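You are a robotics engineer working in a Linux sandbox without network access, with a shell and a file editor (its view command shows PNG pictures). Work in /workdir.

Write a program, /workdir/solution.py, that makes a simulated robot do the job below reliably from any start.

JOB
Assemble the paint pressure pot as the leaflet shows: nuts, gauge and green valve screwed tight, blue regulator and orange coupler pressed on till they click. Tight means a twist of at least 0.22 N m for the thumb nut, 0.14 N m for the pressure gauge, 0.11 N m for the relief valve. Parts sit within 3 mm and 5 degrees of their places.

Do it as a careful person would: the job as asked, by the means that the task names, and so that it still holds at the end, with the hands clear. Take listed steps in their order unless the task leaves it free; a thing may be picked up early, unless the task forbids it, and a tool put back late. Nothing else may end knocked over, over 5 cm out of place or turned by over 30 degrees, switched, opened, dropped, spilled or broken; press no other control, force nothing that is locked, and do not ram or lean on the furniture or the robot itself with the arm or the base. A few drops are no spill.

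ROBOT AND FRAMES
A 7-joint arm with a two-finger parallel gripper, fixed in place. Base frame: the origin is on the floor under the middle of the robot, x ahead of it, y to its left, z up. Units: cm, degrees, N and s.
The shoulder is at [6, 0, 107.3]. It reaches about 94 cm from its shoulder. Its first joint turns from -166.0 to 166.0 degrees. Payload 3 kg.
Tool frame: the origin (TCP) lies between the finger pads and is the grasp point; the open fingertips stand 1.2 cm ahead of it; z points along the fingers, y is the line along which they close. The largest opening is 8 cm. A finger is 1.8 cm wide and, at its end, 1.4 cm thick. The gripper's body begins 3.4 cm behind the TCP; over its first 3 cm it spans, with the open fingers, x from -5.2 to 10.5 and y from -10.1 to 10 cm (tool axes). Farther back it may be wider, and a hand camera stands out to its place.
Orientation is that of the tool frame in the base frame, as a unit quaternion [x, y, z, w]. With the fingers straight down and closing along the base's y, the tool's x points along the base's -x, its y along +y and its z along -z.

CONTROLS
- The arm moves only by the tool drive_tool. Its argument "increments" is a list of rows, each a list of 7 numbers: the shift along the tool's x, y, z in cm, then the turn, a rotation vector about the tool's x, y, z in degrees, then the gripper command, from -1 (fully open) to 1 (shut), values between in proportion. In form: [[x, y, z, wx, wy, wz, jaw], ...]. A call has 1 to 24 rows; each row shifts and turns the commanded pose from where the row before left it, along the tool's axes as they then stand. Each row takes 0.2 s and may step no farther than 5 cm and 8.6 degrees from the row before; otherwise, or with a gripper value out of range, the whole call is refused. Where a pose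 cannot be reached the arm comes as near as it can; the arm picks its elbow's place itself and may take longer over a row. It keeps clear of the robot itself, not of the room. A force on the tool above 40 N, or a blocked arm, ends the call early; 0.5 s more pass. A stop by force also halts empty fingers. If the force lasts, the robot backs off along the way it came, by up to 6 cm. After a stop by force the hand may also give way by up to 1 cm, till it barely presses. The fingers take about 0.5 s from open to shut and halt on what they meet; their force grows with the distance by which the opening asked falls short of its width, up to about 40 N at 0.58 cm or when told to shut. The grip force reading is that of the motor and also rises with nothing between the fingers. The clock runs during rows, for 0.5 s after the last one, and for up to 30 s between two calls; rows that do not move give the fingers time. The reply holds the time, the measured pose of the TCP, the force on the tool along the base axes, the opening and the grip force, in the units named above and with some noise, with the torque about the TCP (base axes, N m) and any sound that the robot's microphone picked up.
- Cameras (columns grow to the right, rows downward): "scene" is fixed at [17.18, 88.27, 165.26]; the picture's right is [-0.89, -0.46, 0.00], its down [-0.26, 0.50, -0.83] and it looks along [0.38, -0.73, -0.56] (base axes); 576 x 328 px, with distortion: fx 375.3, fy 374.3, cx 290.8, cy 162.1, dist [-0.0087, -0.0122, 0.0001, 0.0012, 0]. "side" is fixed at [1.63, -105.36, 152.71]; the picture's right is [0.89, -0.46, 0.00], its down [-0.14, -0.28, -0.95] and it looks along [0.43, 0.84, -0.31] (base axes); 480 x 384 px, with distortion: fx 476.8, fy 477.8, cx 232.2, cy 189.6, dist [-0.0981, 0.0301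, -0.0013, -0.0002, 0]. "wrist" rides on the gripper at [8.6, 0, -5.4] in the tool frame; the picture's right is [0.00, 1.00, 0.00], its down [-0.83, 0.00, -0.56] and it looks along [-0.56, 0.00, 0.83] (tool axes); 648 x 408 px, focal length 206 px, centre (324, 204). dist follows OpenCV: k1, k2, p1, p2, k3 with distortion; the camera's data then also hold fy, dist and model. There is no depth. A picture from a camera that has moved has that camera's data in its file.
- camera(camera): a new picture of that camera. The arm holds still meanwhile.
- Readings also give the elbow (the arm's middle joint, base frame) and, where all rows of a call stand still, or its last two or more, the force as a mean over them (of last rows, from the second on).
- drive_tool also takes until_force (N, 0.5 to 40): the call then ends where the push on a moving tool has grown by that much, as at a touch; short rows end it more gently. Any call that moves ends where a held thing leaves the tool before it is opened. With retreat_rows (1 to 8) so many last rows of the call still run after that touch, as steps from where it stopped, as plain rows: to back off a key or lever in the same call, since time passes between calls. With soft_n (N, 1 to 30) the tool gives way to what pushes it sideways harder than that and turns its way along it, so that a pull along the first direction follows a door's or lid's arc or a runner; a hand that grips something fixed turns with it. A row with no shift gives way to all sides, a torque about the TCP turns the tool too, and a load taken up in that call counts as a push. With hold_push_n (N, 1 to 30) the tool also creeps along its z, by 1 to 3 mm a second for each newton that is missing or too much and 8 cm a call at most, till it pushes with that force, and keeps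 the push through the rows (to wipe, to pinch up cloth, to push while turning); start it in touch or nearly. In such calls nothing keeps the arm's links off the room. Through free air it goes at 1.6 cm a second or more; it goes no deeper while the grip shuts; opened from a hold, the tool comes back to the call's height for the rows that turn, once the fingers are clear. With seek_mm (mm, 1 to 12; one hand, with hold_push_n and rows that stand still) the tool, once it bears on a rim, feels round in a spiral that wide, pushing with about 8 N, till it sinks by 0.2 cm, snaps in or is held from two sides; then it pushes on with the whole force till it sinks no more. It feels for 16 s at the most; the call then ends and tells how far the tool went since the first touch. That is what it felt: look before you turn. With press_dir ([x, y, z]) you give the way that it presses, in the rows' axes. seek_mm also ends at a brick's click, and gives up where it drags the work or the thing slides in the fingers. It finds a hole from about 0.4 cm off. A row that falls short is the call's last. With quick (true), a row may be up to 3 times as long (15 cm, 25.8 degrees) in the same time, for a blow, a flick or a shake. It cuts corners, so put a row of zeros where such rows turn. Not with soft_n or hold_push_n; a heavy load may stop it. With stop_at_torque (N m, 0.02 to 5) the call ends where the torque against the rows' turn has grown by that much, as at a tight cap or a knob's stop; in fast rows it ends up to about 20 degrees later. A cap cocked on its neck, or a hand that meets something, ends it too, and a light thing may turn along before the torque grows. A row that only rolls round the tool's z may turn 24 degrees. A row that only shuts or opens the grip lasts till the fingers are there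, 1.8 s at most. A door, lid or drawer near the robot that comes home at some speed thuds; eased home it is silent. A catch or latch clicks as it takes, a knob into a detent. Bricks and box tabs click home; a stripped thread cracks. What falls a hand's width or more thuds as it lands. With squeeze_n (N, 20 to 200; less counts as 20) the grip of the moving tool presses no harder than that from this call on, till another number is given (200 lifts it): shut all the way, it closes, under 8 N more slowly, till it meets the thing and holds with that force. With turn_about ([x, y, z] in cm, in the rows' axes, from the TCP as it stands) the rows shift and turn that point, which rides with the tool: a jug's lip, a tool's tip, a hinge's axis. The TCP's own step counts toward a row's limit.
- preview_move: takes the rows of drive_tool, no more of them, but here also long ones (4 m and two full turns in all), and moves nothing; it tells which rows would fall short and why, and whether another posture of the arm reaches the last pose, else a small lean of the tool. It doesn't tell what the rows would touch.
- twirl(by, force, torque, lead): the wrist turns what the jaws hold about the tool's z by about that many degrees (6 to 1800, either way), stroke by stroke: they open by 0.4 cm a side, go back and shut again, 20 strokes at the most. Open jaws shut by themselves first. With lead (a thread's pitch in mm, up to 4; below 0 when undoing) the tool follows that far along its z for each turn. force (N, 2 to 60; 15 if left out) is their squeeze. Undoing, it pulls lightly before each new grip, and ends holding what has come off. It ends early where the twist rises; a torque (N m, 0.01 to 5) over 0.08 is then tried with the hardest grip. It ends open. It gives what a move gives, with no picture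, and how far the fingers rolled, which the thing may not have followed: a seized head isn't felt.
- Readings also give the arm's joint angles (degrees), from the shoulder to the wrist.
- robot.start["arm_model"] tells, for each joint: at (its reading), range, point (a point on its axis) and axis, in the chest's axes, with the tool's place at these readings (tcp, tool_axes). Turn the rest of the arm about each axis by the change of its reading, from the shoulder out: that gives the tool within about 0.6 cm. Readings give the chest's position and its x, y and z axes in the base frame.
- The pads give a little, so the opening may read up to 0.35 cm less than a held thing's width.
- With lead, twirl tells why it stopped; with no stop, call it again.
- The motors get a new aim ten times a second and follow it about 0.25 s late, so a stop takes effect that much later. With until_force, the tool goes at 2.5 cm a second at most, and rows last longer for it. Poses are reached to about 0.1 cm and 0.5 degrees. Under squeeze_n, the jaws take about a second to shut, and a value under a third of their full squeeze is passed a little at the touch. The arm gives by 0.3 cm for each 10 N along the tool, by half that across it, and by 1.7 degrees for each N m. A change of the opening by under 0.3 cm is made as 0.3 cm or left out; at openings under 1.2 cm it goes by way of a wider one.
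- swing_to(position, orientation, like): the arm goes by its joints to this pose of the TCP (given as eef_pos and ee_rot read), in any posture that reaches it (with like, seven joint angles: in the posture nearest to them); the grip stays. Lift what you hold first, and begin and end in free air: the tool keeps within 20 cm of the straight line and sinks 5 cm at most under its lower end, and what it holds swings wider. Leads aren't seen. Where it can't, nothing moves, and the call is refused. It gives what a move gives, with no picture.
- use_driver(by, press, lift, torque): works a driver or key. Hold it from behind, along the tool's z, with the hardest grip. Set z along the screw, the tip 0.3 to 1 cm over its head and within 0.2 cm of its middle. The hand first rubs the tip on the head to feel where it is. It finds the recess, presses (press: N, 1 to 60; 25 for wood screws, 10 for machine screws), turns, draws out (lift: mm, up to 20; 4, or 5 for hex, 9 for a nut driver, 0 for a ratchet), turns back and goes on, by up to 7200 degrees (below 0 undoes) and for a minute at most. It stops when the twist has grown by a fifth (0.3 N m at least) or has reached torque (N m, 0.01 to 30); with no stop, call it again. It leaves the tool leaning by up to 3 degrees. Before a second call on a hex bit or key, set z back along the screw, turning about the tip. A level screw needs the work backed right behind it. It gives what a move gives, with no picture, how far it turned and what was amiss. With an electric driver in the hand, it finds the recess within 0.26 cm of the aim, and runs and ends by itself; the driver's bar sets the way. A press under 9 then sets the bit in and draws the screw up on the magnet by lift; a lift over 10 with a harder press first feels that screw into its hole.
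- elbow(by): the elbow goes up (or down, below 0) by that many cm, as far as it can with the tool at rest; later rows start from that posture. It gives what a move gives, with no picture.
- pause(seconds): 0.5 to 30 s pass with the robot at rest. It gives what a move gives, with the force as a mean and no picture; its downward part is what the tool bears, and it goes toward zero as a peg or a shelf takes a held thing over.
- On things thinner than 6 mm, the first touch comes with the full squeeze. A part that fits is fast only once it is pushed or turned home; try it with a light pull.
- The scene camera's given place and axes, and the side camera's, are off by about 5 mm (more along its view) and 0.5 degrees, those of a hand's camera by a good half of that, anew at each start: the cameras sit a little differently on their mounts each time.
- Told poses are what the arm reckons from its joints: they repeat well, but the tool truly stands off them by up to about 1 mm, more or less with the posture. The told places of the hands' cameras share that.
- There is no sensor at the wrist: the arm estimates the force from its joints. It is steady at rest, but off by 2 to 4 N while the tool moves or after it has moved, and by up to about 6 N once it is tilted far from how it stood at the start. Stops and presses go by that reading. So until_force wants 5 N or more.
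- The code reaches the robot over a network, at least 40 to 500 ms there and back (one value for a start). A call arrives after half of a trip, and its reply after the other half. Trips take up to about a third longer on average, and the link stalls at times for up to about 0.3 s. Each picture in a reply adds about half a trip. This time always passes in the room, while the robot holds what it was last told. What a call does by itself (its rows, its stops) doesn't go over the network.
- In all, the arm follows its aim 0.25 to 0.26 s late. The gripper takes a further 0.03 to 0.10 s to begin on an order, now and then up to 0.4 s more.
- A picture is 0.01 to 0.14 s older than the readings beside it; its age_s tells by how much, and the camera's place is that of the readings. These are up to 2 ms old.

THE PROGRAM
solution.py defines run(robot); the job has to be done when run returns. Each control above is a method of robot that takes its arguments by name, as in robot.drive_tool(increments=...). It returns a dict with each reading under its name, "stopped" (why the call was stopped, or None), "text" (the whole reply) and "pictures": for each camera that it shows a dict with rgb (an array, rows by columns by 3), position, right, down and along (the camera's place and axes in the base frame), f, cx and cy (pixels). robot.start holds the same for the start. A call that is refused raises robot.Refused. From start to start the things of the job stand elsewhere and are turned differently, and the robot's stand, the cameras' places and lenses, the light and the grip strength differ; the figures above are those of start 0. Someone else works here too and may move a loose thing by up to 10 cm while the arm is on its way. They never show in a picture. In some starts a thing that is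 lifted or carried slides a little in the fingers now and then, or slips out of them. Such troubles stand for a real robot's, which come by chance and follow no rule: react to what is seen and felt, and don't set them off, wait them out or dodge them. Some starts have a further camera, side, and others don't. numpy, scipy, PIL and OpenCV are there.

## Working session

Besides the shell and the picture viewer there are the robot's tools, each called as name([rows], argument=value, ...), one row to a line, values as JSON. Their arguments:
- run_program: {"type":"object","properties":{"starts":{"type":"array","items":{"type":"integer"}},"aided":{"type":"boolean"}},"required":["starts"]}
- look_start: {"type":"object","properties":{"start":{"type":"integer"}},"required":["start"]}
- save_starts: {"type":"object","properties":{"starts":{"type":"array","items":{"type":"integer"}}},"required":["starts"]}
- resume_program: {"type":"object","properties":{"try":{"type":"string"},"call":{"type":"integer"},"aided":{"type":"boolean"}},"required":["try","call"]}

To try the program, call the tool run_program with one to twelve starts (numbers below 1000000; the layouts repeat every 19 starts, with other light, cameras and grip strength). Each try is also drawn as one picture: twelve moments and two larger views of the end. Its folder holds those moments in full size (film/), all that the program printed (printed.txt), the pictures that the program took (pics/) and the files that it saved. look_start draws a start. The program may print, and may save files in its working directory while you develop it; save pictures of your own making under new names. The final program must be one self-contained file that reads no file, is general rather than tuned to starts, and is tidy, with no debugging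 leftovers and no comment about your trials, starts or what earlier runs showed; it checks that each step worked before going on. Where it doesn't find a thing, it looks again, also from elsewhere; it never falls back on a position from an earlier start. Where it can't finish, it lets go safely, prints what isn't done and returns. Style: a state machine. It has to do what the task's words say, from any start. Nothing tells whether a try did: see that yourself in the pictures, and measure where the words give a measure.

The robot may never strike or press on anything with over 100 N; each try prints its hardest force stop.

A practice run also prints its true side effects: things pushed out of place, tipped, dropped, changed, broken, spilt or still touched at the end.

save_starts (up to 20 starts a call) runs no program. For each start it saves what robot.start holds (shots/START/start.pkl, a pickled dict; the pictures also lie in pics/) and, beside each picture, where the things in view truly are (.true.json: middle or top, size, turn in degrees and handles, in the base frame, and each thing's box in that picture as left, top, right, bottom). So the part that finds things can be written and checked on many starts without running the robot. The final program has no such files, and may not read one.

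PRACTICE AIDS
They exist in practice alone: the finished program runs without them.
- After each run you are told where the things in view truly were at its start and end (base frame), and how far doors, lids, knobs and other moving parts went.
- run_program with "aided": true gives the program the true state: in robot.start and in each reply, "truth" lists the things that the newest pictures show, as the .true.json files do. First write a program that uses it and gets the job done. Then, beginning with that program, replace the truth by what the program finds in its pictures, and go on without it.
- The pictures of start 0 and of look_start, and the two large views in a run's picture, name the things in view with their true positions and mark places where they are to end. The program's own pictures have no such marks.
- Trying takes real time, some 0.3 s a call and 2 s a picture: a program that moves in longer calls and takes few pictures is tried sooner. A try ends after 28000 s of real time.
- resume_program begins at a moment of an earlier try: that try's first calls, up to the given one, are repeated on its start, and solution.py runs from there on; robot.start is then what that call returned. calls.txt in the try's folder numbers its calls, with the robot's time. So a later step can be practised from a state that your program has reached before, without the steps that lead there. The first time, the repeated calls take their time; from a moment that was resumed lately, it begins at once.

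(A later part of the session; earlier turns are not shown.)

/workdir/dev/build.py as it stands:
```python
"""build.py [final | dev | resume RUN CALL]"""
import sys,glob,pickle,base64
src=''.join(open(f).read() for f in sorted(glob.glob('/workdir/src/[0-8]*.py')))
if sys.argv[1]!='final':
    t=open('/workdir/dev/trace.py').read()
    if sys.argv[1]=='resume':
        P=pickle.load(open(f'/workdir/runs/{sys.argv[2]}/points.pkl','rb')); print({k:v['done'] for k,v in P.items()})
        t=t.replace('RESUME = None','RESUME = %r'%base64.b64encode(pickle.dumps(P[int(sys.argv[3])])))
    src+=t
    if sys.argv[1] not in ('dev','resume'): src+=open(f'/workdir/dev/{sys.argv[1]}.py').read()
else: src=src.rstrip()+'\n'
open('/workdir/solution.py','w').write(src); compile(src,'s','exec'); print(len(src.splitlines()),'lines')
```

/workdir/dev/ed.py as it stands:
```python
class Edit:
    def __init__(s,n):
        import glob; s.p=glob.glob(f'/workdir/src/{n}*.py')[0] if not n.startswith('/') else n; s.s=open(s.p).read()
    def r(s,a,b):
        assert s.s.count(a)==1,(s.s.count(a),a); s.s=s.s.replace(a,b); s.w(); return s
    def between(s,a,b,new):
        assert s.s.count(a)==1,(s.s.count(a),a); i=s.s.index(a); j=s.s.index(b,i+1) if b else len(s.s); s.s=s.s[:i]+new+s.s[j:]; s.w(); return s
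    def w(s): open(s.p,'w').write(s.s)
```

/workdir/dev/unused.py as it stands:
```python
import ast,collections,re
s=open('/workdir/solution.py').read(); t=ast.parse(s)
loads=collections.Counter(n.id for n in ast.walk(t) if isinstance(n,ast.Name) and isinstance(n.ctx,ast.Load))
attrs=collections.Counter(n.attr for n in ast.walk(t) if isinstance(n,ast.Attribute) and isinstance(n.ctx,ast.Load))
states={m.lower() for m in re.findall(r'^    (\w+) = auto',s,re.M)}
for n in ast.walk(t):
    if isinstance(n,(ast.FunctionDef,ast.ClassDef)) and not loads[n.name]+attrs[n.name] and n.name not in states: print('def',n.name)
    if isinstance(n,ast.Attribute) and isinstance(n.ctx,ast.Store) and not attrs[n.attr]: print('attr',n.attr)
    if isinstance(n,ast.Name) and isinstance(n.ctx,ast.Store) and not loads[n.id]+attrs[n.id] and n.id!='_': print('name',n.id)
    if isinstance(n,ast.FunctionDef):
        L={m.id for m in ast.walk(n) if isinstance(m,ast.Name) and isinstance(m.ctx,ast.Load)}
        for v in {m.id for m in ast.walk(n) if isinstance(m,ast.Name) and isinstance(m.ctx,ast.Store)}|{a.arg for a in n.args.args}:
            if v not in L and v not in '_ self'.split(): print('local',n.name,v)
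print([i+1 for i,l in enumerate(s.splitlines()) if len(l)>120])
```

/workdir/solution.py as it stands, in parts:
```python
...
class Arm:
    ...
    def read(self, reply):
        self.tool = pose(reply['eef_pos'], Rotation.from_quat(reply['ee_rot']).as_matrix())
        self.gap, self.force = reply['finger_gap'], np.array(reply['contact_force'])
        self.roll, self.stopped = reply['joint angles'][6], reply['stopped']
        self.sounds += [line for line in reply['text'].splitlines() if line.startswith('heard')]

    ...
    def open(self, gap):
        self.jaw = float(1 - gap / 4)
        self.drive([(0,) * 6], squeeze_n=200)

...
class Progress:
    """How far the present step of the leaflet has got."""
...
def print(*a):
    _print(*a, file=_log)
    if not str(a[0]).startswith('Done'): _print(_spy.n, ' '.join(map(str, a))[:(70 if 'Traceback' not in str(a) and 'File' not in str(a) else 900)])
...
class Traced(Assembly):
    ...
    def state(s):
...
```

```bash
cd /workdir && python3 - <<'P'
exec(open('/workdir/dev/ed.py').read())
e=Edit('70')
e.r("""        self.now = Progress()

    def run(self):""","""        self.now = Progress()
        self.troubles = (Trouble, robot.Refused, ValueError, cv2.error)     # the last two: a view with nothing to fit

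    def run(self):""")
e.r("""            except (Trouble, self.robot.Refused) as trouble:
                print(f'{state.name}""","""            except self.troubles as trouble:
                print(f'{state.name}""")
e.r("""            except (Trouble, self.robot.Refused) as trouble:
                print(f'FINISH""","""            except self.troubles as trouble:
                print(f'FINISH""")
P
python3 dev/build.py final; python3 dev/unused.py | grep -v __init__; cp solution.py dev/final_036.py
```

```text
1960 lines
[]
```

run_program(starts=[200,201,202,203,204,205,206,207,208,209,210,211])

```text
start 200: the program ran to its end; ended at 1020 s after 529 calls; force stops 0; side effects: none; picture: runs/036_start200/film.png
truly, at the start (base frame, cm): lid gasket middle [60.0, -22.3, 98.7], turned -90.0 degrees; pot liner middle [49.0, -8.0, 102.3], turned -90.0 degrees; pot lid middle [57.5, 43.0, 99.9], turned -90.0 degrees; brass washer middle [36.5, 48.5, 98.5], turned -90.0 degrees; brass washer middle [36.5, 41.5, 98.5], turned -90.0 degrees; brass washer middle [36.5, 34.5, 98.5], turned -90.0 degrees; pickup tube middle [45.5, -21.0, 104.8], turned -90.0 degrees; thumb nut middle [42.5, 48.3, 98.9], turned -90.0 degrees; thumb nut middle [42.5, 41.3, 98.9], turned -90.0 degrees; thumb nut middle [42.5, 34.3, 98.9], turned -90.0 degrees; pressure gauge middle [37.0, -20.0, 99.8], turned -90.0 degrees; relief valve middle [37.0, -13.5, 99.6], turned -90.0 degrees; air regulator middle [37.0, -27.0, 100.2], turned -90.0 degrees; hose coupler middle [37.0, -7.5, 99.4], turned -90.0 degrees; pressure pot body middle [45.5, 11.5, 103.6], turned -90.0 degrees
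truly, at the end (base frame, cm): lid gasket middle [45.4, 11.4, 107.1], turned -76.0 degrees; pot liner middle [45.3, 11.4, 103.9], turned -92.0 degrees; pot lid middle [45.4, 11.4, 109.7], turned -91.0 degrees; brass washer middle [41.2, 4.5, 108.4], turned -46.0 degrees; brass washer middle [41.5, 18.6, 108.4], turned -136.0 degrees; brass washer middle [53.4, 11.3, 108.4], turned -91.0 degrees; pickup tube middle [45.4, 11.4, 107.4], turned -91.0 degrees; thumb nut middle [41.3, 4.5, 109.9], turned -23.0 degrees; thumb nut middle [41.6, 18.5, 109.9], turned -40.0 degrees; thumb nut middle [53.6, 11.2, 109.9], turned -18.0 degrees; pressure gauge middle [47.8, 15.4, 112.2], turned 13.0 degrees; relief valve middle [40.7, 11.5, 112.0], turned -46.0 degrees; air regulator middle [47.6, 7.3, 112.7], turned -125.0 degrees; hose coupler middle [45.4, 11.4, 115.4], turned -91.0 degrees; pressure pot body middle [45.3, 11.5, 103.6], turned -91.0 degrees
truly, parts that move: palm sander switch turns from 0 (shut) to 50 (open) degrees: -0 at the start, -0 to -0 on the way, -0 at the end
Done: gasket on the flange.
Done: liner into the pot.
Done: lid on, red hole over the pin.
Done: washer 1 on its stud.
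Done: washer 2 on its stud.
Done: washer 3 on its stud.
Done: thumb nut 1 screwed tight.
Done: thumb nut 2 screwed tight.
Done: thumb nut 3 screwed tight.
Done: green relief valve screwed tight.
Done: pressure gauge screwed tight.
Done: pickup tube through the lid.
Done: orange coupler clicked on.
Done: blue regulator clicked on.
The pot is assembled.

start 201: the program ran to its end; ended at 1000 s after 517 calls; force stops 0; side effects: none; picture: runs/036_start201/film.png
truly, at the start (base frame, cm): lid gasket middle [72.3, 19.6, 98.7], turned -45.0 degrees; pot liner middle [54.4, 21.9, 102.3], turned -45.0 degrees; pot lid middle [24.4, 64.0, 99.9], turned -45.0 degrees; brass washer middle [5.7, 53.0, 98.5], turned -45.0 degrees; brass washer middle [10.6, 48.1, 98.5], turned -45.0 degrees; brass washer middle [15.6, 43.1, 98.5], turned -45.0 degrees; pickup tube middle [61.2, 10.3, 104.8], turned -45.0 degrees; thumb nut middle [10.0, 57.2, 98.9], turned -45.0 degrees; thumb nut middle [15.0, 52.2, 98.9], turned -45.0 degrees; thumb nut middle [19.9, 47.3, 98.9], turned -45.0 degrees; pressure gauge middle [54.4, 4.9, 99.8], turned -45.0 degrees; relief valve middle [49.9, 9.5, 99.6], turned -45.0 degrees; air regulator middle [59.4, 0.0, 100.2], turned -45.0 degrees; hose coupler middle [45.6, 13.8, 99.4], turned -45.0 degrees; pressure pot body middle [38.2, 33.2, 103.6], turned -45.0 degrees
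truly, at the end (base frame, cm): lid gasket middle [38.2, 33.2, 107.1], turned -27.0 degrees; pot liner middle [38.1, 33.3, 103.9], turned -47.0 degrees; pot lid middle [38.2, 33.4, 109.7], turned -46.0 degrees; brass washer middle [40.0, 25.5, 108.4], turned 1.0 degrees; brass washer middle [30.4, 35.7, 108.4], turned -91.0 degrees; pickup tube middle [38.1, 33.4, 107.4], turned -17.0 degrees; thumb nut middle [40.1, 25.3, 109.9], turned -69.0 degrees; thumb nut middle [30.4, 35.8, 109.9], turned 100.0 degrees; thumb nut middle [44.2, 38.9, 109.9], turned 9.0 degrees; pressure gauge middle [37.1, 38.0, 112.2], turned 121.0 degrees; relief valve middle [34.8, 30.2, 112.0], turned -16.0 degrees; air regulator middle [42.7, 32.1, 112.7], turned -77.0 degrees; hose coupler middle [38.1, 33.4, 115.4], turned -46.0 degrees; pressure pot body middle [38.1, 33.3, 103.6], turned -47.0 degrees
truly, parts that move: palm sander switch turns from 0 (shut) to 50 (open) degrees: -0 at the start, -0 to -0 on the way, -0 at the end
Done: gasket on the flange.
Done: liner into the pot.
Done: lid on, red hole over the pin.
Done: washer 1 on its stud.
Done: washer 2 on its stud.
Done: washer 3 on its stud.
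Done: thumb nut 1 screwed tight.
Done: thumb nut 2 screwed tight.
Done: thumb nut 3 screwed tight.
Done: green relief valve screwed tight.
Done: pressure gauge screwed tight.
Done: pickup tube through the lid.
Done: orange coupler clicked on.
Done: blue regulator clicked on.
The pot is assembled.

start 202: the program ran to its end; ended at 1077 s after 500 calls; force stops 0; side effects: none; picture: runs/036_start202/film.png
truly, at the start (base frame, cm): lid gasket middle [75.9, 30.2, 98.7], turned -45.0 degrees; pot liner middle [58.0, 32.5, 102.3], turned -45.0 degrees; pot lid middle [27.9, 74.6, 99.9], turned -45.0 degrees; brass washer middle [9.2, 63.6, 98.5], turned -45.0 degrees; brass washer middle [14.1, 58.7, 98.5], turned -45.0 degrees; brass washer middle [19.1, 53.7, 98.5], turned -45.0 degrees; pickup tube middle [64.7, 20.9, 104.8], turned -45.0 degrees; thumb nut middle [13.5, 67.8, 98.9], turned -45.0 degrees; thumb nut middle [18.5, 62.8, 98.9], turned -45.0 degrees; thumb nut middle [23.4, 57.9, 98.9], turned -45.0 degrees; pressure gauge middle [58.0, 15.6, 99.8], turned -45.0 degrees; relief valve middle [53.4, 20.2, 99.6], turned -45.0 degrees; air regulator middle [62.9, 10.6, 100.2], turned -45.0 degrees; hose coupler middle [49.1, 24.4, 99.4], turned -45.0 degrees
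truly, at the end (base frame, cm): pot liner middle [41.7, 43.8, 103.9], turned -47.0 degrees; pot lid middle [41.5, 43.7, 109.7], turned -47.0 degrees; brass washer middle [43.4, 36.0, 108.4], turned -1.0 degrees; brass washer middle [33.9, 46.2, 108.4], turned -93.0 degrees; brass washer middle [47.6, 49.3, 108.4], turned -43.0 degrees; pickup tube middle [41.6, 43.7, 107.4], turned -46.0 degrees; thumb nut middle [43.6, 36.0, 109.9], turned 36.0 degrees; thumb nut middle [33.8, 46.3, 109.9], turned 97.0 degrees; thumb nut middle [47.7, 49.4, 109.9], turned 24.0 degrees; pressure gauge middle [40.5, 48.3, 112.2], turned 60.0 degrees; relief valve middle [38.1, 40.5, 112.0], turned 161.0 degrees; air regulator middle [46.0, 42.4, 112.7], turned -33.0 degrees; hose coupler middle [41.6, 43.7, 115.4], turned -47.0 degrees
truly, parts that move: palm sander switch turns from 0 (shut) to 50 (open) degrees: -0 at the start, -0 to -0 on the way, -0 at the end
Done: gasket on the flange.
Done: liner into the pot.
Done: lid on, red hole over the pin.
Done: washer 1 on its stud.
Done: washer 2 on its stud.
Done: washer 3 on its stud.
Done: thumb nut 1 screwed tight.
Done: thumb nut 2 screwed tight.
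Done: thumb nut 3 screwed tight.
Done: green relief valve screwed tight.
Done: pressure gauge screwed tight.
Done: pickup tube through the lid.
Done: orange coupler clicked on.
Done: blue regulator clicked on.
The pot is assembled.

start 203: the program ran to its end; ended at 1447 s after 644 calls; force stops 0; side effects: none; picture: runs/036_start203/film.png
truly, at the start (base frame, cm): lid gasket middle [65.3, 19.6, 98.7], turned -45.0 degrees; pot liner middle [47.4, 21.9, 102.3], turned -45.0 degrees; pot lid middle [17.3, 64.0, 99.9], turned -45.0 degrees; brass washer middle [-1.4, 53.0, 98.5], turned -45.0 degrees; brass washer middle [3.5, 48.1, 98.5], turned -45.0 degrees; brass washer middle [8.5, 43.1, 98.5], turned -45.0 degrees; pickup tube middle [54.1, 10.3, 104.8], turned -45.0 degrees; thumb nut middle [2.9, 57.2, 98.9], turned -45.0 degrees; thumb nut middle [7.9, 52.2, 98.9], turned -45.0 degrees; thumb nut middle [12.8, 47.3, 98.9], turned -45.0 degrees; pressure gauge middle [47.4, 4.9, 99.8], turned -45.0 degrees; relief valve middle [42.8, 9.5, 99.6], turned -45.0 degrees; air regulator middle [52.3, 0.0, 100.2], turned -45.0 degrees; hose coupler middle [38.5, 13.8, 99.4], turned -45.0 degrees; pressure pot body middle [31.1, 33.2, 103.6], turned -45.0 degrees; leaflet middle [47.5, 49.6, 115.4], turned -45.0 degrees
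truly, at the end (base frame, cm): lid gasket middle [31.3, 33.5, 107.1], turned -34.0 degrees; pot liner middle [31.1, 33.5, 103.9], turned -49.0 degrees; pot lid middle [31.3, 33.5, 109.7], turned -48.0 degrees; pickup tube middle [27.9, 37.5, 110.9], turned -43.0 degrees; thumb nut middle [32.9, 25.7, 109.9], turned 48.0 degrees; thumb nut middle [23.6, 36.2, 109.9], turned 58.0 degrees; thumb nut middle [37.4, 38.9, 109.9], turned 10.0 degrees; pressure gauge middle [30.3, 38.1, 112.2], turned 132.0 degrees; relief valve middle [27.8, 30.3, 112.0], turned -3.0 degrees; air regulator middle [52.3, 0.0, 100.2], turned -45.0 degrees; hose coupler middle [38.5, 13.8, 99.4], turned -45.0 degrees; pressure pot body middle [31.2, 33.5, 103.6], turned -48.0 degrees; leaflet middle [47.5, 49.6, 115.4], turned -45.0 degrees; pressure pot work board middle [37.8, 39.9, 97.0], turned -45.0 degrees
truly, parts that move: palm sander switch turns from 0 (shut) to 50 (open) degrees: -0 at the start, -0 to -0 on the way, -0 at the end; cordless driver battery catch turns from 0 (shut) to 20 (open) degrees: -0 at the start, -0 to -0 on the way, -0 at the end
Done: gasket on the flange.
Done: liner into the pot.
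Done: lid on, red hole over the pin.
Done: washer 1 on its stud.
Done: washer 2 on its stud.
Done: washer 3 on its stud.
Done: thumb nut 1 screwed tight.
Done: thumb nut 2 screwed tight.
Done: thumb nut 3 screwed tight.
Done: green relief valve screwed tight.
Done: pressure gauge screwed tight.
INSERT: the tube does not go in
INSERT: the tube does not go in
INSERT: the tube does not go in
INSERT: the tube does not go in
VERIFY: the tube is not on its seat
RETRIEVE: stopped in row 3: the force on the tool changed by as much as was asked; the commanded pose now lies on the row's line, as far along as the tool got
A tube is nowhere to be seen.
Not done: pickup tube through the lid; orange coupler clicked on; blue regulator clicked on

start 204: the program ran to its end; ended at 1017 s after 529 calls; force stops 0; side effects: none; picture: runs/036_start204/film.png
truly, at the start (base frame, cm): lid gasket middle [75.9, 23.2, 98.7], turned -45.0 degrees; pot liner middle [58.0, 25.5, 102.3], turned -45.0 degrees; pot lid middle [27.9, 67.5, 99.9], turned -45.0 degrees; brass washer middle [9.2, 56.6, 98.5], turned -45.0 degrees; brass washer middle [14.1, 51.6, 98.5], turned -45.0 degrees; brass washer middle [19.1, 46.7, 98.5], turned -45.0 degrees; pickup tube middle [64.7, 13.8, 104.8], turned -45.0 degrees; thumb nut middle [13.5, 60.7, 98.9], turned -45.0 degrees; thumb nut middle [18.5, 55.8, 98.9], turned -45.0 degrees; thumb nut middle [23.4, 50.8, 98.9], turned -45.0 degrees; pressure gauge middle [58.0, 8.5, 99.8], turned -45.0 degrees; relief valve middle [53.4, 13.1, 99.6], turned -45.0 degrees; air regulator middle [62.9, 3.6, 100.2], turned -45.0 degrees; hose coupler middle [49.1, 17.3, 99.4], turned -45.0 degrees; pressure pot body middle [41.7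, 36.8, 103.6], turned -45.0 degrees
truly, at the end (base frame, cm): lid gasket middle [41.7, 36.6, 107.1], turned -31.0 degrees; pot liner middle [41.6, 36.6, 103.9], turned -46.0 degrees; pot lid middle [41.6, 36.6, 109.7], turned -46.0 degrees; brass washer middle [43.6, 28.8, 108.4], turned -1.0 degrees; pickup tube middle [41.6, 36.6, 107.4], turned 0.0 degrees; thumb nut middle [43.6, 28.9, 109.9], turned 68.0 degrees; thumb nut middle [33.8, 39.0, 109.9], turned 99.0 degrees; thumb nut middle [47.6, 42.3, 109.9], turned 9.0 degrees; pressure gauge middle [40.5, 41.2, 112.2], turned 123.0 degrees; relief valve middle [38.2, 33.4, 112.0], turned -16.0 degrees; air regulator middle [46.1, 35.3, 112.7], turned -77.0 degrees; hose coupler middle [41.6, 36.6, 115.4], turned -46.0 degrees; pressure pot body middle [41.6, 36.6, 103.6], turned -46.0 degrees
truly, parts that move: palm sander switch turns from 0 (shut) to 50 (open) degrees: -0 at the start, -0 to -0 on the way, -0 at the end
Done: gasket on the flange.
Done: liner into the pot.
Done: lid on, red hole over the pin.
Done: washer 1 on its stud.
Done: washer 2 on its stud.
Done: washer 3 on its stud.
Done: thumb nut 1 screwed tight.
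Done: thumb nut 2 screwed tight.
Done: thumb nut 3 screwed tight.
Done: green relief valve screwed tight.
Done: pressure gauge screwed tight.
GRASP: the tube did not come up with the hand
GRASP: the tube did not come up with the hand
Done: pickup tube through the lid.
Done: orange coupler clicked on.
Done: blue regulator clicked on.
The pot is assembled.

start 205: the program ran to its end; ended at 1090 s after 544 calls; force stops 0; side effects: none; picture: runs/036_start205/film.png
truly, at the start (base frame, cm): lid gasket middle [79.4, 33.7, 98.7], turned -45.0 degrees; pot liner middle [61.5, 36.1, 102.3], turned -45.0 degrees; pot lid middle [31.5, 78.1, 99.9], turned -45.0 degrees; brass washer middle [12.7, 67.2, 98.5], turned -45.0 degrees; brass washer middle [17.7, 62.2, 98.5], turned -45.0 degrees; brass washer middle [22.6, 57.3, 98.5], turned -45.0 degrees; pickup tube middle [68.2, 24.4, 104.8], turned -45.0 degrees; thumb nut middle [17.1, 71.3, 98.9], turned -45.0 degrees; thumb nut middle [22.0, 66.4, 98.9], turned -45.0 degrees; thumb nut middle [27.0, 61.4, 98.9], turned -45.0 degrees; pressure gauge middle [61.5, 19.1, 99.8], turned -45.0 degrees; relief valve middle [56.9, 23.7, 99.6], turned -45.0 degrees; air regulator middle [66.5, 14.1, 100.2], turned -45.0 degrees; hose coupler middle [52.7, 27.9, 99.4], turned -45.0 degrees
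truly, at the end (base frame, cm): lid gasket middle [45.3, 47.3, 107.1], turned -47.0 degrees; pot liner middle [45.3, 47.3, 103.9], turned -46.0 degrees; pot lid middle [45.2, 47.2, 109.7], turned -46.0 degrees; brass washer middle [47.2, 39.5, 108.4], turned -1.0 degrees; brass washer middle [37.5, 49.5, 108.4], turned -92.0 degrees; brass washer middle [51.1, 52.9, 108.4], turned -43.0 degrees; pickup tube middle [45.3, 47.3, 107.4], turned -52.0 degrees; thumb nut middle [47.3, 39.6, 109.9], turned 39.0 degrees; thumb nut middle [37.6, 49.6, 109.9], turned 24.0 degrees; thumb nut middle [51.2, 53.0, 109.9], turned 12.0 degrees; pressure gauge middle [44.1, 51.8, 112.2], turned 59.0 degrees; relief valve middle [41.9, 44.0, 112.0], turned -1.0 degrees; air regulator middle [49.7, 46.0, 112.7], turned -44.0 degrees; hose coupler middle [45.3, 47.3, 115.4], turned -43.0 degrees
truly, parts that move: palm sander switch turns from 0 (shut) to 50 (open) degrees: -0 at the start, -0 to -0 on the way, -0 at the end
Done: gasket on the flange.
Done: liner into the pot.
Done: lid on, red hole over the pin.
Done: washer 1 on its stud.
Done: washer 2 on its stud.
Done: washer 3 on its stud.
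Done: thumb nut 1 screwed tight.
Done: thumb nut 2 screwed tight.
Done: thumb nut 3 screwed tight.
Done: green relief valve screwed tight.
Done: pressure gauge screwed tight.
GRASP: the tube did not come up with the hand
Done: pickup tube through the lid.
Done: orange coupler clicked on.
Done: blue regulator clicked on.
The pot is assembled.

start 206: the program ran to its end; ended at 962 s after 497 calls; force stops 0; side effects: none; picture: runs/036_start206/film.png
truly, at the start (base frame, cm): lid gasket middle [72.3, 19.6, 98.7], turned -45.0 degrees; pot liner middle [54.4, 21.9, 102.3], turned -45.0 degrees; pot lid middle [24.4, 64.0, 99.9], turned -45.0 degrees; brass washer middle [5.7, 53.0, 98.5], turned -45.0 degrees; brass washer middle [10.6, 48.1, 98.5], turned -45.0 degrees; brass washer middle [15.6, 43.1, 98.5], turned -45.0 degrees; pickup tube middle [61.2, 10.3, 104.8], turned -45.0 degrees; thumb nut middle [10.0, 57.2, 98.9], turned -45.0 degrees; thumb nut middle [15.0, 52.2, 98.9], turned -45.0 degrees; thumb nut middle [19.9, 47.3, 98.9], turned -45.0 degrees; pressure gauge middle [54.4, 4.9, 99.8], turned -45.0 degrees; relief valve middle [49.9, 9.5, 99.6], turned -45.0 degrees; air regulator middle [59.4, 0.0, 100.2], turned -45.0 degrees; hose coupler middle [45.6, 13.8, 99.4], turned -45.0 degrees; pressure pot body middle [38.2, 33.2, 103.6], turned -45.0 degrees; leaflet middle [54.6, 49.6, 115.4], turned -45.0 degrees
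truly, at the end (base frame, cm): pot liner middle [38.0, 33.2, 103.9], turned -45.0 degrees; pot lid middle [38.1, 33.1, 109.7], turned -45.0 degrees; brass washer middle [40.2, 25.4, 108.4], turned 0.0 degrees; brass washer middle [30.3, 35.2, 108.4], turned -90.0 degrees; brass washer middle [43.8, 38.9, 108.4], turned -44.0 degrees; pickup tube middle [38.1, 33.1, 107.4], turned -45.0 degrees; thumb nut middle [40.4, 25.2, 109.9], turned -39.0 degrees; thumb nut middle [30.2, 35.4, 109.9], turned 96.0 degrees; thumb nut middle [44.0, 39.0, 109.9], turned 14.0 degrees; pressure gauge middle [36.9, 37.6, 112.2], turned 120.0 degrees; relief valve middle [34.8, 29.7, 112.0], turned -15.0 degrees; air regulator middle [42.7, 31.9, 112.7], turned -45.0 degrees; hose coupler middle [38.1, 33.1, 115.4], turned -45.0 degrees; pressure pot body middle [38.1, 33.2, 103.6], turned -45.0 degrees; leaflet middle [54.6, 49.6, 115.4], turned -45.0 degrees; pressure pot work board middle [44.9, 40.0, 97.0], turned -45.0 degrees
truly, parts that move: palm sander switch turns from 0 (shut) to 50 (open) degrees: -0 at the start, -0 to -0 on the way, -0 at the end
Done: gasket on the flange.
Done: liner into the pot.
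Done: lid on, red hole over the pin.
Done: washer 1 on its stud.
Done: washer 2 on its stud.
Done: washer 3 on its stud.
Done: thumb nut 1 screwed tight.
Done: thumb nut 2 screwed tight.
Done: thumb nut 3 screwed tight.
Done: green relief valve screwed tight.
Done: pressure gauge screwed tight.
Done: pickup tube through the lid.
Done: orange coupler clicked on.
Done: blue regulator clicked on.
The pot is assembled.

start 207: the program ran to its end; ended at 946 s after 509 calls; force stops 0; side effects: none; picture: runs/036_start207/film.png
truly, at the start (base frame, cm): lid gasket middle [70.0, -17.3, 98.7], turned -90.0 degrees; pot liner middle [59.0, -3.0, 102.3], turned -90.0 degrees; pot lid middle [67.5, 48.0, 99.9], turned -90.0 degrees; brass washer middle [46.5, 53.5, 98.5], turned -90.0 degrees; brass washer middle [46.5, 46.5, 98.5], turned -90.0 degrees; brass washer middle [46.5, 39.5, 98.5], turned -90.0 degrees; pickup tube middle [55.5, -16.0, 104.8], turned -90.0 degrees; thumb nut middle [52.5, 53.3, 98.9], turned -90.0 degrees; thumb nut middle [52.5, 46.3, 98.9], turned -90.0 degrees; thumb nut middle [52.5, 39.3, 98.9], turned -90.0 degrees; pressure gauge middle [47.0, -15.0, 99.8], turned -90.0 degrees; relief valve middle [47.0, -8.5, 99.6], turned -90.0 degrees; air regulator middle [47.0, -22.0, 100.2], turned -90.0 degrees; hose coupler middle [47.0, -2.5, 99.4], turned -90.0 degrees
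truly, at the end (base frame, cm): lid gasket middle [55.4, 16.4, 107.1], turned -76.0 degrees; pot liner middle [55.4, 16.5, 103.9], turned -92.0 degrees; pot lid middle [55.3, 16.5, 109.7], turned -91.0 degrees; brass washer middle [51.2, 9.6, 108.4], turned -50.0 degrees; brass washer middle [51.4, 23.6, 108.4], turned -137.0 degrees; brass washer middle [63.4, 16.4, 108.4], turned -91.0 degrees; pickup tube middle [55.3, 16.5, 107.4], turned -76.0 degrees; thumb nut middle [51.3, 9.6, 109.9], turned 20.0 degrees; thumb nut middle [51.6, 23.6, 109.9], turned -16.0 degrees; thumb nut middle [63.6, 16.4, 109.9], turned -14.0 degrees; pressure gauge middle [57.7, 20.5, 112.2], turned 16.0 degrees; relief valve middle [50.6, 16.5, 112.0], turned 129.0 degrees; air regulator middle [57.6, 12.3, 112.7], turned -77.0 degrees; hose coupler middle [55.3, 16.5, 115.4], turned -91.0 degrees
truly, parts that move: palm sander switch turns from 0 (shut) to 50 (open) degrees: -0 at the start, -0 to -0 on the way, -0 at the end
Done: gasket on the flange.
Done: liner into the pot.
Done: lid on, red hole over the pin.
Done: washer 1 on its stud.
Done: washer 2 on its stud.
Done: washer 3 on its stud.
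Done: thumb nut 1 screwed tight.
Done: thumb nut 2 screwed tight.
Done: thumb nut 3 screwed tight.
Done: green relief valve screwed tight.
Done: pressure gauge screwed tight.
Done: pickup tube through the lid.
Done: orange coupler clicked on.
Done: blue regulator clicked on.
The pot is assembled.

start 208: the program ran to its end; ended at 1268 s after 641 calls; force stops 0; side effects: none; picture: runs/036_start208/film.png
truly, at the start (base frame, cm): lid gasket middle [72.3, 19.6, 98.7], turned -45.0 degrees; pot liner middle [54.4, 21.9, 102.3], turned -45.0 degrees; pot lid middle [24.4, 64.0, 99.9], turned -45.0 degrees; brass washer middle [5.7, 53.0, 98.5], turned -45.0 degrees; brass washer middle [10.6, 48.1, 98.5], turned -45.0 degrees; brass washer middle [15.6, 43.1, 98.5], turned -45.0 degrees; pickup tube middle [61.2, 10.3, 104.8], turned -45.0 degrees; thumb nut middle [10.0, 57.2, 98.9], turned -45.0 degrees; thumb nut middle [15.0, 52.2, 98.9], turned -45.0 degrees; thumb nut middle [19.9, 47.3, 98.9], turned -45.0 degrees; pressure gauge middle [54.4, 4.9, 99.8], turned -45.0 degrees; relief valve middle [49.9, 9.5, 99.6], turned -45.0 degrees; air regulator middle [59.4, 0.0, 100.2], turned -45.0 degrees; hose coupler middle [45.6, 13.8, 99.4], turned -45.0 degrees; pressure pot body middle [38.2, 33.2, 103.6], turned -45.0 degrees; leaflet middle [54.6, 49.6, 115.4], turned -45.0 degrees
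truly, at the end (base frame, cm): lid gasket middle [38.2, 33.2, 107.1], turned -29.0 degrees; pot liner middle [38.2, 33.3, 103.9], turned -44.0 degrees; pot lid middle [38.1, 33.3, 109.7], turned -43.0 degrees; brass washer middle [40.4, 25.5, 108.4], turned 2.0 degrees; brass washer middle [30.3, 35.2, 108.4], turned -69.0 degrees; brass washer middle [43.7, 39.1, 108.4], turned -43.0 degrees; pickup tube middle [38.2, 33.3, 107.4], turned -122.0 degrees; thumb nut middle [40.6, 25.5, 109.9], turned -4.0 degrees; thumb nut middle [30.3, 35.3, 109.9], turned 97.0 degrees; thumb nut middle [43.9, 39.1, 109.9], turned 15.0 degrees; pressure gauge middle [36.8, 37.8, 112.2], turned 42.0 degrees; relief valve middle [34.9, 29.8, 112.0], turned -18.0 degrees; air regulator middle [42.7, 32.2, 112.7], turned -89.0 degrees; hose coupler middle [38.2, 33.3, 115.4], turned -43.0 degrees; pressure pot body middle [38.1, 33.3, 103.6], turned -44.0 degrees; leaflet middle [54.6, 49.6, 115.4], turned -45.0 degrees
truly, parts that move: palm sander switch turns from 0 (shut) to 50 (open) degrees: -0 at the start, -0 to -0 on the way, -0 at the end
Done: gasket on the flange.
Done: liner into the pot.
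Done: lid on, red hole over the pin.
Done: washer 1 on its stud.
Done: washer 2 on its stud.
Done: washer 3 on its stud.
Done: thumb nut 1 screwed tight.
GRASP: the nut did not come up with the hand
Done: thumb nut 2 screwed tight.
Done: thumb nut 3 screwed tight.
Done: green relief valve screwed tight.
GRASP: the gauge did not come up with the hand
Done: pressure gauge screwed tight.
INSERT: the tube does not go in
INSERT: the tube does not go in
INSERT: the tube does not go in
INSERT: the tube does not go in
INSERT: the tube does not go in
INSERT: the tube does not go in
INSERT: the tube does not go in
Done: pickup tube through the lid.
Done: orange coupler clicked on.
Done: blue regulator clicked on.
The pot is assembled.

start 209: the program ran to its end; ended at 1069 s after 554 calls; force stops 0; side effects: none; picture: runs/036_start209/film.png
truly, at the start (base frame, cm): lid gasket middle [75.0, -22.3, 98.7], turned -90.0 degrees; pot liner middle [64.0, -8.0, 102.3], turned -90.0 degrees; pot lid middle [72.5, 43.0, 99.9], turned -90.0 degrees; brass washer middle [51.5, 48.5, 98.5], turned -90.0 degrees; brass washer middle [51.5, 41.5, 98.5], turned -90.0 degrees; brass washer middle [51.5, 34.5, 98.5], turned -90.0 degrees; pickup tube middle [60.5, -21.0, 104.8], turned -90.0 degrees; thumb nut middle [57.5, 48.3, 98.9], turned -90.0 degrees; thumb nut middle [57.5, 41.3, 98.9], turned -90.0 degrees; thumb nut middle [57.5, 34.3, 98.9], turned -90.0 degrees; pressure gauge middle [52.0, -20.0, 99.8], turned -90.0 degrees; relief valve middle [52.0, -13.5, 99.6], turned -90.0 degrees; air regulator middle [52.0, -27.0, 100.2], turned -90.0 degrees; hose coupler middle [52.0, -7.5, 99.4], turned -90.0 degrees; pressure pot body middle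 [60.5, 11.5, 103.6], turned -90.0 degrees; pressure pot work board middle [70.0, 11.5, 97.0], turned -90.0 degrees
truly, at the end (base frame, cm): lid gasket middle [60.2, 11.3, 107.1], turned -76.0 degrees; pot liner middle [60.2, 11.4, 103.9], turned -94.0 degrees; pot lid middle [60.2, 11.4, 109.7], turned -91.0 degrees; brass washer middle [56.1, 4.4, 108.4], turned -47.0 degrees; brass washer middle [56.3, 18.4, 108.4], turned -138.0 degrees; pickup tube middle [60.3, 11.3, 107.4], turned -75.0 degrees; thumb nut middle [56.2, 4.4, 109.9], turned 5.0 degrees; thumb nut middle [56.4, 18.3, 109.9], turned -55.0 degrees; thumb nut middle [68.3, 11.0, 109.9], turned -100.0 degrees; pressure gauge middle [62.7, 15.4, 112.2], turned 16.0 degrees; relief valve middle [55.5, 11.5, 112.0], turned 106.0 degrees; air regulator middle [62.5, 7.3, 112.7], turned -123.0 degrees; hose coupler middle [60.3, 11.3, 115.4], turned 78.0 degrees; pressure pot body middle [60.2, 11.3, 103.6], turned -91.0 degrees; pressure pot work board middle [70.0, 11.5, 97.0], turned -90.0 degrees; leaflet middle [83.7, 11.5, 115.4], turned -90.0 degrees
truly, parts that move: palm sander switch turns from 0 (shut) to 50 (open) degrees: -0 at the start, -0 to -0 on the way, -0 at the end
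Done: gasket on the flange.
Done: liner into the pot.
Done: lid on, red hole over the pin.
Done: washer 1 on its stud.
Done: washer 2 on its stud.
Done: washer 3 on its stud.
Done: thumb nut 1 screwed tight.
Done: thumb nut 2 screwed tight.
Done: thumb nut 3 screwed tight.
Done: green relief valve screwed tight.
Done: pressure gauge screwed tight.
Done: pickup tube through the lid.
CARRY: stopped in row 4: the held thing left the tool; the commanded pose is now the measured one
Done: orange coupler clicked on.
Done: blue regulator clicked on.
The pot is assembled.

start 210: the program ran to its end; ended at 1045 s after 565 calls; force stops 0; side effects: none; picture: runs/036_start210/film.png
truly, at the start (base frame, cm): lid gasket middle [75.0, -22.3, 98.7], turned -90.0 degrees; pot liner middle [64.0, -8.0, 102.3], turned -90.0 degrees; pot lid middle [72.5, 43.0, 99.9], turned -90.0 degrees; brass washer middle [51.5, 48.5, 98.5], turned -90.0 degrees; brass washer middle [51.5, 41.5, 98.5], turned -90.0 degrees; brass washer middle [51.5, 34.5, 98.5], turned -90.0 degrees; pickup tube middle [60.5, -21.0, 104.8], turned -90.0 degrees; thumb nut middle [57.5, 48.3, 98.9], turned -90.0 degrees; thumb nut middle [57.5, 41.3, 98.9], turned -90.0 degrees; thumb nut middle [57.5, 34.3, 98.9], turned -90.0 degrees; pressure gauge middle [52.0, -20.0, 99.8], turned -90.0 degrees; relief valve middle [52.0, -13.5, 99.6], turned -90.0 degrees; air regulator middle [52.0, -27.0, 100.2], turned -90.0 degrees; hose coupler middle [52.0, -7.5, 99.4], turned -90.0 degrees
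truly, at the end (base frame, cm): lid gasket middle [60.6, 11.3, 107.1], turned -74.0 degrees; pot liner middle [60.6, 11.4, 103.9], turned -90.0 degrees; pot lid middle [60.6, 11.4, 109.7], turned -91.0 degrees; brass washer middle [56.5, 4.5, 108.4], turned -46.0 degrees; brass washer middle [56.6, 18.5, 108.4], turned -136.0 degrees; brass washer middle [68.6, 11.3, 108.4], turned -91.0 degrees; pickup tube middle [60.6, 11.4, 107.4], turned -77.0 degrees; thumb nut middle [56.6, 4.5, 109.9], turned 7.0 degrees; thumb nut middle [56.7, 18.7, 109.9], turned 60.0 degrees; thumb nut middle [68.8, 11.2, 109.9], turned -39.0 degrees; pressure gauge middle [63.0, 15.4, 112.2], turned 11.0 degrees; relief valve middle [55.9, 11.5, 112.0], turned 111.0 degrees; air regulator middle [62.8, 7.3, 112.7], turned -77.0 degrees; hose coupler middle [60.6, 11.4, 115.4], turned -90.0 degrees
truly, parts that move: palm sander switch turns from 0 (shut) to 50 (open) degrees: -0 at the start, -0 to -0 on the way, -0 at the end
Done: gasket on the flange.
Done: liner into the pot.
GRASP: the lid did not come up with the hand
Done: lid on, red hole over the pin.
Done: washer 1 on its stud.
Done: washer 2 on its stud.
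Done: washer 3 on its stud.
Done: thumb nut 1 screwed tight.
Done: thumb nut 2 screwed tight.
INSERT: the nut does not go in
Done: thumb nut 3 screwed tight.
Done: green relief valve screwed tight.
Done: pressure gauge screwed tight.
Done: pickup tube through the lid.
Done: orange coupler clicked on.
Done: blue regulator clicked on.
The pot is assembled.

start 211: the program ran to its end; ended at 1213 s after 521 calls; force stops 0; side effects: none; picture: runs/036_start211/film.png
truly, at the start (base frame, cm): lid gasket middle [75.0, -27.3, 98.7], turned -90.0 degrees; pot liner middle [64.0, -13.0, 102.3], turned -90.0 degrees; pot lid middle [72.5, 38.0, 99.9], turned -90.0 degrees; brass washer middle [51.5, 43.5, 98.5], turned -90.0 degrees; brass washer middle [51.5, 36.5, 98.5], turned -90.0 degrees; brass washer middle [51.5, 29.5, 98.5], turned -90.0 degrees; pickup tube middle [60.5, -26.0, 104.8], turned -90.0 degrees; thumb nut middle [57.5, 43.3, 98.9], turned -90.0 degrees; thumb nut middle [57.5, 36.3, 98.9], turned -90.0 degrees; thumb nut middle [57.5, 29.3, 98.9], turned -90.0 degrees; pressure gauge middle [52.0, -25.0, 99.8], turned -90.0 degrees; relief valve middle [52.0, -18.5, 99.6], turned -90.0 degrees; air regulator middle [52.0, -32.0, 100.2], turned -90.0 degrees; hose coupler middle [52.0, -12.5, 99.4], turned -90.0 degrees; pressure pot body middle [60.5, 6.5, 103.6], turned -90.0 degrees; leaflet middle [83.7, 6.5, 115.4], turned -90.0 degrees
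truly, at the end (base frame, cm): lid gasket middle [60.5, 6.4, 107.1], turned -76.0 degrees; pot liner middle [60.5, 6.5, 103.9], turned -91.0 degrees; pot lid middle [60.5, 6.5, 109.7], turned -92.0 degrees; brass washer middle [56.7, 13.6, 108.4], turned -142.0 degrees; pickup tube middle [60.5, 6.6, 107.4], turned -77.0 degrees; thumb nut middle [56.2, -0.2, 109.9], turned 110.0 degrees; thumb nut middle [56.8, 13.6, 109.9], turned -21.0 degrees; thumb nut middle [68.7, 6.2, 109.9], turned -41.0 degrees; pressure gauge middle [63.0, 10.5, 112.2], turned 91.0 degrees; relief valve middle [55.8, 6.7, 112.0], turned 111.0 degrees; air regulator middle [62.7, 2.4, 112.7], turned -78.0 degrees; hose coupler middle [60.5, 6.6, 115.4], turned -92.0 degrees; pressure pot body middle [60.5, 6.6, 103.6], turned -92.0 degrees; leaflet middle [83.7, 6.5, 115.4], turned -90.0 degrees; pressure pot work board middle [70.0, 6.5, 97.0], turned -90.0 degrees
truly, parts that move: palm sander switch turns from 0 (shut) to 50 (open) degrees: -0 at the start, -0 to -0 on the way, -0 at the end
Done: gasket on the flange.
Done: liner into the pot.
Done: lid on, red hole over the pin.
Done: washer 1 on its stud.
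Done: washer 2 on its stud.
Done: washer 3 on its stud.
Done: thumb nut 1 screwed tight.
Done: thumb nut 2 screwed tight.
CARRY: stopped in row 13: the held thing left the tool; the commanded pose is now the measured one
Done: thumb nut 3 screwed tight.
Done: green relief valve screwed tight.
Done: pressure gauge screwed tight.
Done: pickup tube through the lid.
Done: orange coupler clicked on.
Done: blue regulator clicked on.
The pot is assembled.
```

```bash
cd /workdir; ls runs/036_start203/pics | tr '\n' ' '; echo; ls runs/036_start208/pics | tail -42 | tr '\n' ' '; cat dev/lib.py; sed -n 440,470p runs/036_start203/calls.txt | tr '\n' ';'
```

```text
000_scene.json 000_scene.png 000_side.json 000_side.png 000_wrist.json 000_wrist.png 001_wrist.json 001_wrist.png 002_wrist.json 002_wrist.png 004_wrist.json 004_wrist.png 005_wrist.json 005_wrist.png 008_wrist.json 008_wrist.png 010_wrist.json 010_wrist.png 013_wrist.json 013_wrist.png 015_wrist.json 015_wrist.png 018_wrist.json 018_wrist.png 021_wrist.json 021_wrist.png 024_wrist.json 024_wrist.png 026_wrist.json 026_wrist.png 034_wrist.json 034_wrist.png 046_wrist.json 046_wrist.png 049_wrist.json 049_wrist.png 051_wrist.json 051_wrist.png 059_wrist.json 059_wrist.png 072_wrist.json 072_wrist.png 074_wrist.json 074_wrist.png 077_wrist.json 077_wrist.png 086_wrist.json 086_wrist.png 098_wrist.json 098_wrist.png 100_wrist.json 100_wrist.png 103_wrist.json 103_wrist.png 111_wrist.json 111_wrist.png 121_wrist.json 121_wrist.png 123_wrist.json 123_wrist.png 125_wrist.json 125_wrist.png 134_wrist.json 134_wrist.png 143_wrist.json 143_wrist.png 145_wrist.json 145_wrist.png 147_wrist.json 147_wrist.png 156_wrist.json 156_wrist.png 164_wrist.json 164_wrist.png 166_wrist.json 166_wrist.png 168_wrist.json 168_wrist.png 175_wrist.json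 175_wrist.png 236_wrist.json 236_wrist.png 238_wrist.json 238_wrist.png 240_wrist.json 240_wrist.png 247_wrist.json 247_wrist.png 305_wrist.json 305_wrist.png 307_wrist.json 307_wrist.png 309_wrist.json 309_wrist.png 315_wrist.json 315_wrist.png 377_wrist.json 377_wrist.png 379_wrist.json 379_wrist.png 381_wrist.json 381_wrist.png 388_wrist.json 388_wrist.png 422_wrist.json 422_wrist.png 424_wrist.json 424_wrist.png 426_wrist.json 426_wrist.png 433_wrist.json 433_wrist.png 470_wrist.json 470_wrist.png 472_wrist.json 472_wrist.png 474_wrist.json 474_wrist.png 481_wrist.json 481_wrist.png 492_wrist.json 492_wrist.png 502_wrist.json 502_wrist.png 515_wrist.json 515_wrist.png 533_wrist.json 533_wrist.png 535_wrist.json 535_wrist.png 537_wrist.json 537_wrist.png 539_wrist.json 539_wrist.png 541_wrist.json 541_wrist.png 543_wrist.json 543_wrist.png 545_wrist.json 545_wrist.png 548_wrist.json 548_wrist.png 550_wrist.json 550_wrist.png 552_wrist.json 552_wrist.png 554_wrist.json 554_wrist.png 556_wrist.json 556_wrist.png 558_wrist.json 558_wrist.png 560_wrist.json 560_wrist.png 562_wrist.json 562_wrist.png 564_wrist.json 564_wrist.png 566_wrist.json 566_wrist.png 568_wrist.json 568_wrist.png 570_wrist.json 570_wrist.png 574_wrist.json 574_wrist.png 576_wrist.json 576_wrist.png 583_wrist.json 583_wrist.png 593_wrist.json 593_wrist.png 595_wrist.json 595_wrist.png 598_wrist.json 598_wrist.png 614_wrist.json 614_wrist.png 616_wrist.json 616_wrist.png 618_wrist.json 618_wrist.png 620_wrist.json 620_wrist.png 622_wrist.json 622_wrist.png 624_wrist.json 624_wrist.png 626_wrist.json 626_wrist.png 628_wrist.json 628_wrist.png 631_wrist.json 631_wrist.png 633_wrist.json 633_wrist.png 635_wrist.json 635_wrist.png 637_wrist.json 637_wrist.png 639_wrist.json 639_wrist.png 641_wrist.json 641_wrist.png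 643_wrist.json 643_wrist.png 645_wrist.json 645_wrist.png 647_wrist.json 647_wrist.png 649_wrist.json 649_wrist.png 651_wrist.json 651_wrist.png 653_wrist.json 653_wrist.png 656_wrist.json 656_wrist.png 659_wrist.json 659_wrist.png 662_wrist.json 662_wrist.png 665_wrist.json 665_wrist.png 667_wrist.json 667_wrist.png 669_wrist.json 669_wrist.png 671_wrist.json 671_wrist.png 673_wrist.json 673_wrist.png 676_wrist.json 676_wrist.png 678_wrist.json 678_wrist.png 680_wrist.json 680_wrist.png 682_wrist.json 682_wrist.png 684_wrist.json 684_wrist.png 686_wrist.json 686_wrist.png 688_wrist.json 688_wrist.png 691_wrist.json 691_wrist.png 694_wrist.json 694_wrist.png 696_wrist.json 696_wrist.png 698_wrist.json 698_wrist.png 700_wrist.json 700_wrist.png 702_wrist.json 702_wrist.png 704_wrist.json 704_wrist.png 
540_wrist.json 540_wrist.png 552_wrist.json 552_wrist.png 564_wrist.json 564_wrist.png 581_wrist.json 581_wrist.png 583_wrist.json 583_wrist.png 585_wrist.json 585_wrist.png 588_wrist.json 588_wrist.png 590_wrist.json 590_wrist.png 597_wrist.json 597_wrist.png 609_wrist.json 609_wrist.png 620_wrist.json 620_wrist.png 631_wrist.json 631_wrist.png 641_wrist.json 641_wrist.png 643_wrist.json 643_wrist.png 645_wrist.json 645_wrist.png 652_wrist.json 652_wrist.png 669_wrist.json 669_wrist.png 671_wrist.json 671_wrist.png 673_wrist.json 673_wrist.png 680_wrist.json 680_wrist.png 697_wrist.json 697_wrist.png import glob,pickle,sys,time,os
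for _f in sorted(glob.glob('/workdir/src/[0-8]*.py')): exec(compile(open(_f).read(),_f,'exec'))
np.set_printoptions(precision=3,suppress=True,linewidth=170)
def load(f): return pickle.load(open(f,'rb'))
def told_of(pic): return pose(pic['position'],Rotation.from_matrix(np.array([pic['right'],pic['down'],pic['along']],float).T).as_matrix())
def frozen(c): c.learn=lambda *a:None; return c
def cam_of(files):
    c=Camera()
    for f in files:
        d=load(f); c.learn(pose(*d['pose'][:2]),told_of(d['pictures']['wrist']))
    return frozen(c)
def sight(cam,f):
    d=load(f); s=Sight(cam,d['pictures']['wrist'],None,d['pose'][2]); s.truth=d.get('truth',[]); s.name=f; s.raw=d['pictures']['wrist']['rgb']; return s
def overlay(s,items,crop=None,k=3,mask=False,size=None):
    pts=np.vstack([s.project(carried(fr,sh.skin())) for sh,fr,_ in items]) if crop is None else None
    if crop is None:
        lo=np.clip(pts.min(0)-12,0,s.size-20); hi=np.clip(pts.max(0)+12,lo+20,s.size); crop=(*lo.astype(int),*hi.astype(int))
    l,t,r,b=crop
    if size: k=size/max(r-l,b-t)
    im=cv2.resize(np.ascontiguousarray(s.raw[t:b,l:r,::-1]),None,fx=k,fy=k,interpolation=cv2.INTER_CUBIC)
    P=lambda u:tuple(int(v) for v in ((u-(l,t)+0.5)*k).round())
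    for sh,fr,oth in items:
        e=s.edges(sh,fr,oth,2); u=s.project(e.points); err=np.abs(((u-e.pixels)*e.normals).sum(1))
        for a,w,x in zip(u,e.weights,err): cv2.circle(im,P(a),1,(0,255,0) if w>0.2 and x<1.3 else (255,0,255),-1)
    if mask:
        m=s.fingers.copy(); m[int(s.last_row):]=1
        for c in cv2.findContours(m,cv2.RETR_LIST,cv2.CHAIN_APPROX_SIMPLE)[0]: cv2.polylines(im,[np.array([P(p[0]) for p in c])],True,(0,255,255))
    return np.ascontiguousarray(im[::-1,::-1])
def grid(ims,cols,out,labels=None):
    H=max(i.shape[0] for i in ims); W=max(i.shape[1] for i in ims); M=np.zeros((H*((len(ims)+cols-1)//cols),W*cols,3),np.uint8)
    for n,i in enumerate(ims):
        y,x=n//cols*H,n%cols*W; M[y:y+i.shape[0],x:x+i.shape[1]]=i
        if labels: cv2.putText(M,labels[n],(x+2,y+12),0,0.42,(0,255,255))
    cv2.imwrite('/workdir/v/'+out,M)
import json
NAMES = dict(lid='pot lid', gasket='lid gasket', liner='pot liner', regulator='air regulator', gauge='pressure gauge', valve='relief valve', coupler='hose coupler', tube='pickup tube', nut='thumb nut', washer='brass washer')
def pic_of(png):
    j=json.load(open(png[:-3]+'json')); j['rgb']=np.ascontiguousarray(cv2.imread(png)[...,::-1]); return j
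def shots(run):
    """dict call number -> Sight with .truth .state .snap .world"""
    run=glob.glob(f'/workdir/runs/{run}')[0]; S=load(run+'/shots.pkl'); P=[p for p in sorted(glob.glob(run+'/pics/*_wrist.png'),key=lambda p:int(os.path.basename(p).split('_')[0])) if not os.path.basename(p).startswith('000')]; out={}
    for d,p in zip(S,P[len(P)-len(S):]):
        pic=pic_of(p); n=d['snap']; cam=frozen(Camera()); cam.offset=n.get('offset',np.zeros(3)); cam.mount,cam.correction,cam.gains=n['mount'],n['correction'],n['gains']
        s=Sight(cam,pic,None,d['gap']); s.truth,s.state,s.snap,s.raw,s.n,s.world=d['truth'],d['state'],n,pic['rgb'],d['n'],None
        if n['pot'] is not None:
            w=s.world=World(n['pot']); w.board=n['board']; w.done=STEPS[:n['done']]; w.furniture=[(Box(a,b),f) for a,b,f in n['furniture']]; w.loose=[Part(KINDS[k],f) for k,f,su in n['loose']]
            s.step=STEPS[min(n['done'],13)]
        out[d['n']]=s
    return out
def true_of(s,kind,near):
    T=[t for t in s.truth if NAMES[kind.name] in t['name']]
    return min(T,key=lambda t:np.linalg.norm(np.subtract(t['centre'],near))) if T else None
440 934.3 s drive_tool;441 935.6 s drive_tool;442 943.0 s drive_tool;443 944.3 s drive_tool;444 945.6 s drive_tool;445 948.2 s drive_tool;446 953.7 s drive_tool;447 954.0 s camera;448 955.2 s drive_tool;449 956.2 s drive_tool;450 957.1 s drive_tool;451 958.1 s drive_tool;452 960.6 s drive_tool;453 963.1 s drive_tool;454 980.2 s drive_tool;455 981.4 s drive_tool;456 982.8 s drive_tool;457 985.3 s drive_tool;458 987.6 s drive_tool;459 987.9 s camera;460 989.0 s drive_tool;461 990.0 s drive_tool;462 991.0 s drive_tool;463 992.0 s drive_tool;464 994.5 s drive_tool;465 997.2 s drive_tool;466 1014.5 s drive_tool;467 1015.7 s drive_tool;468 1017.1 s drive_tool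;469 1019.8 s drive_tool;470 1024.7 s drive_tool;
```

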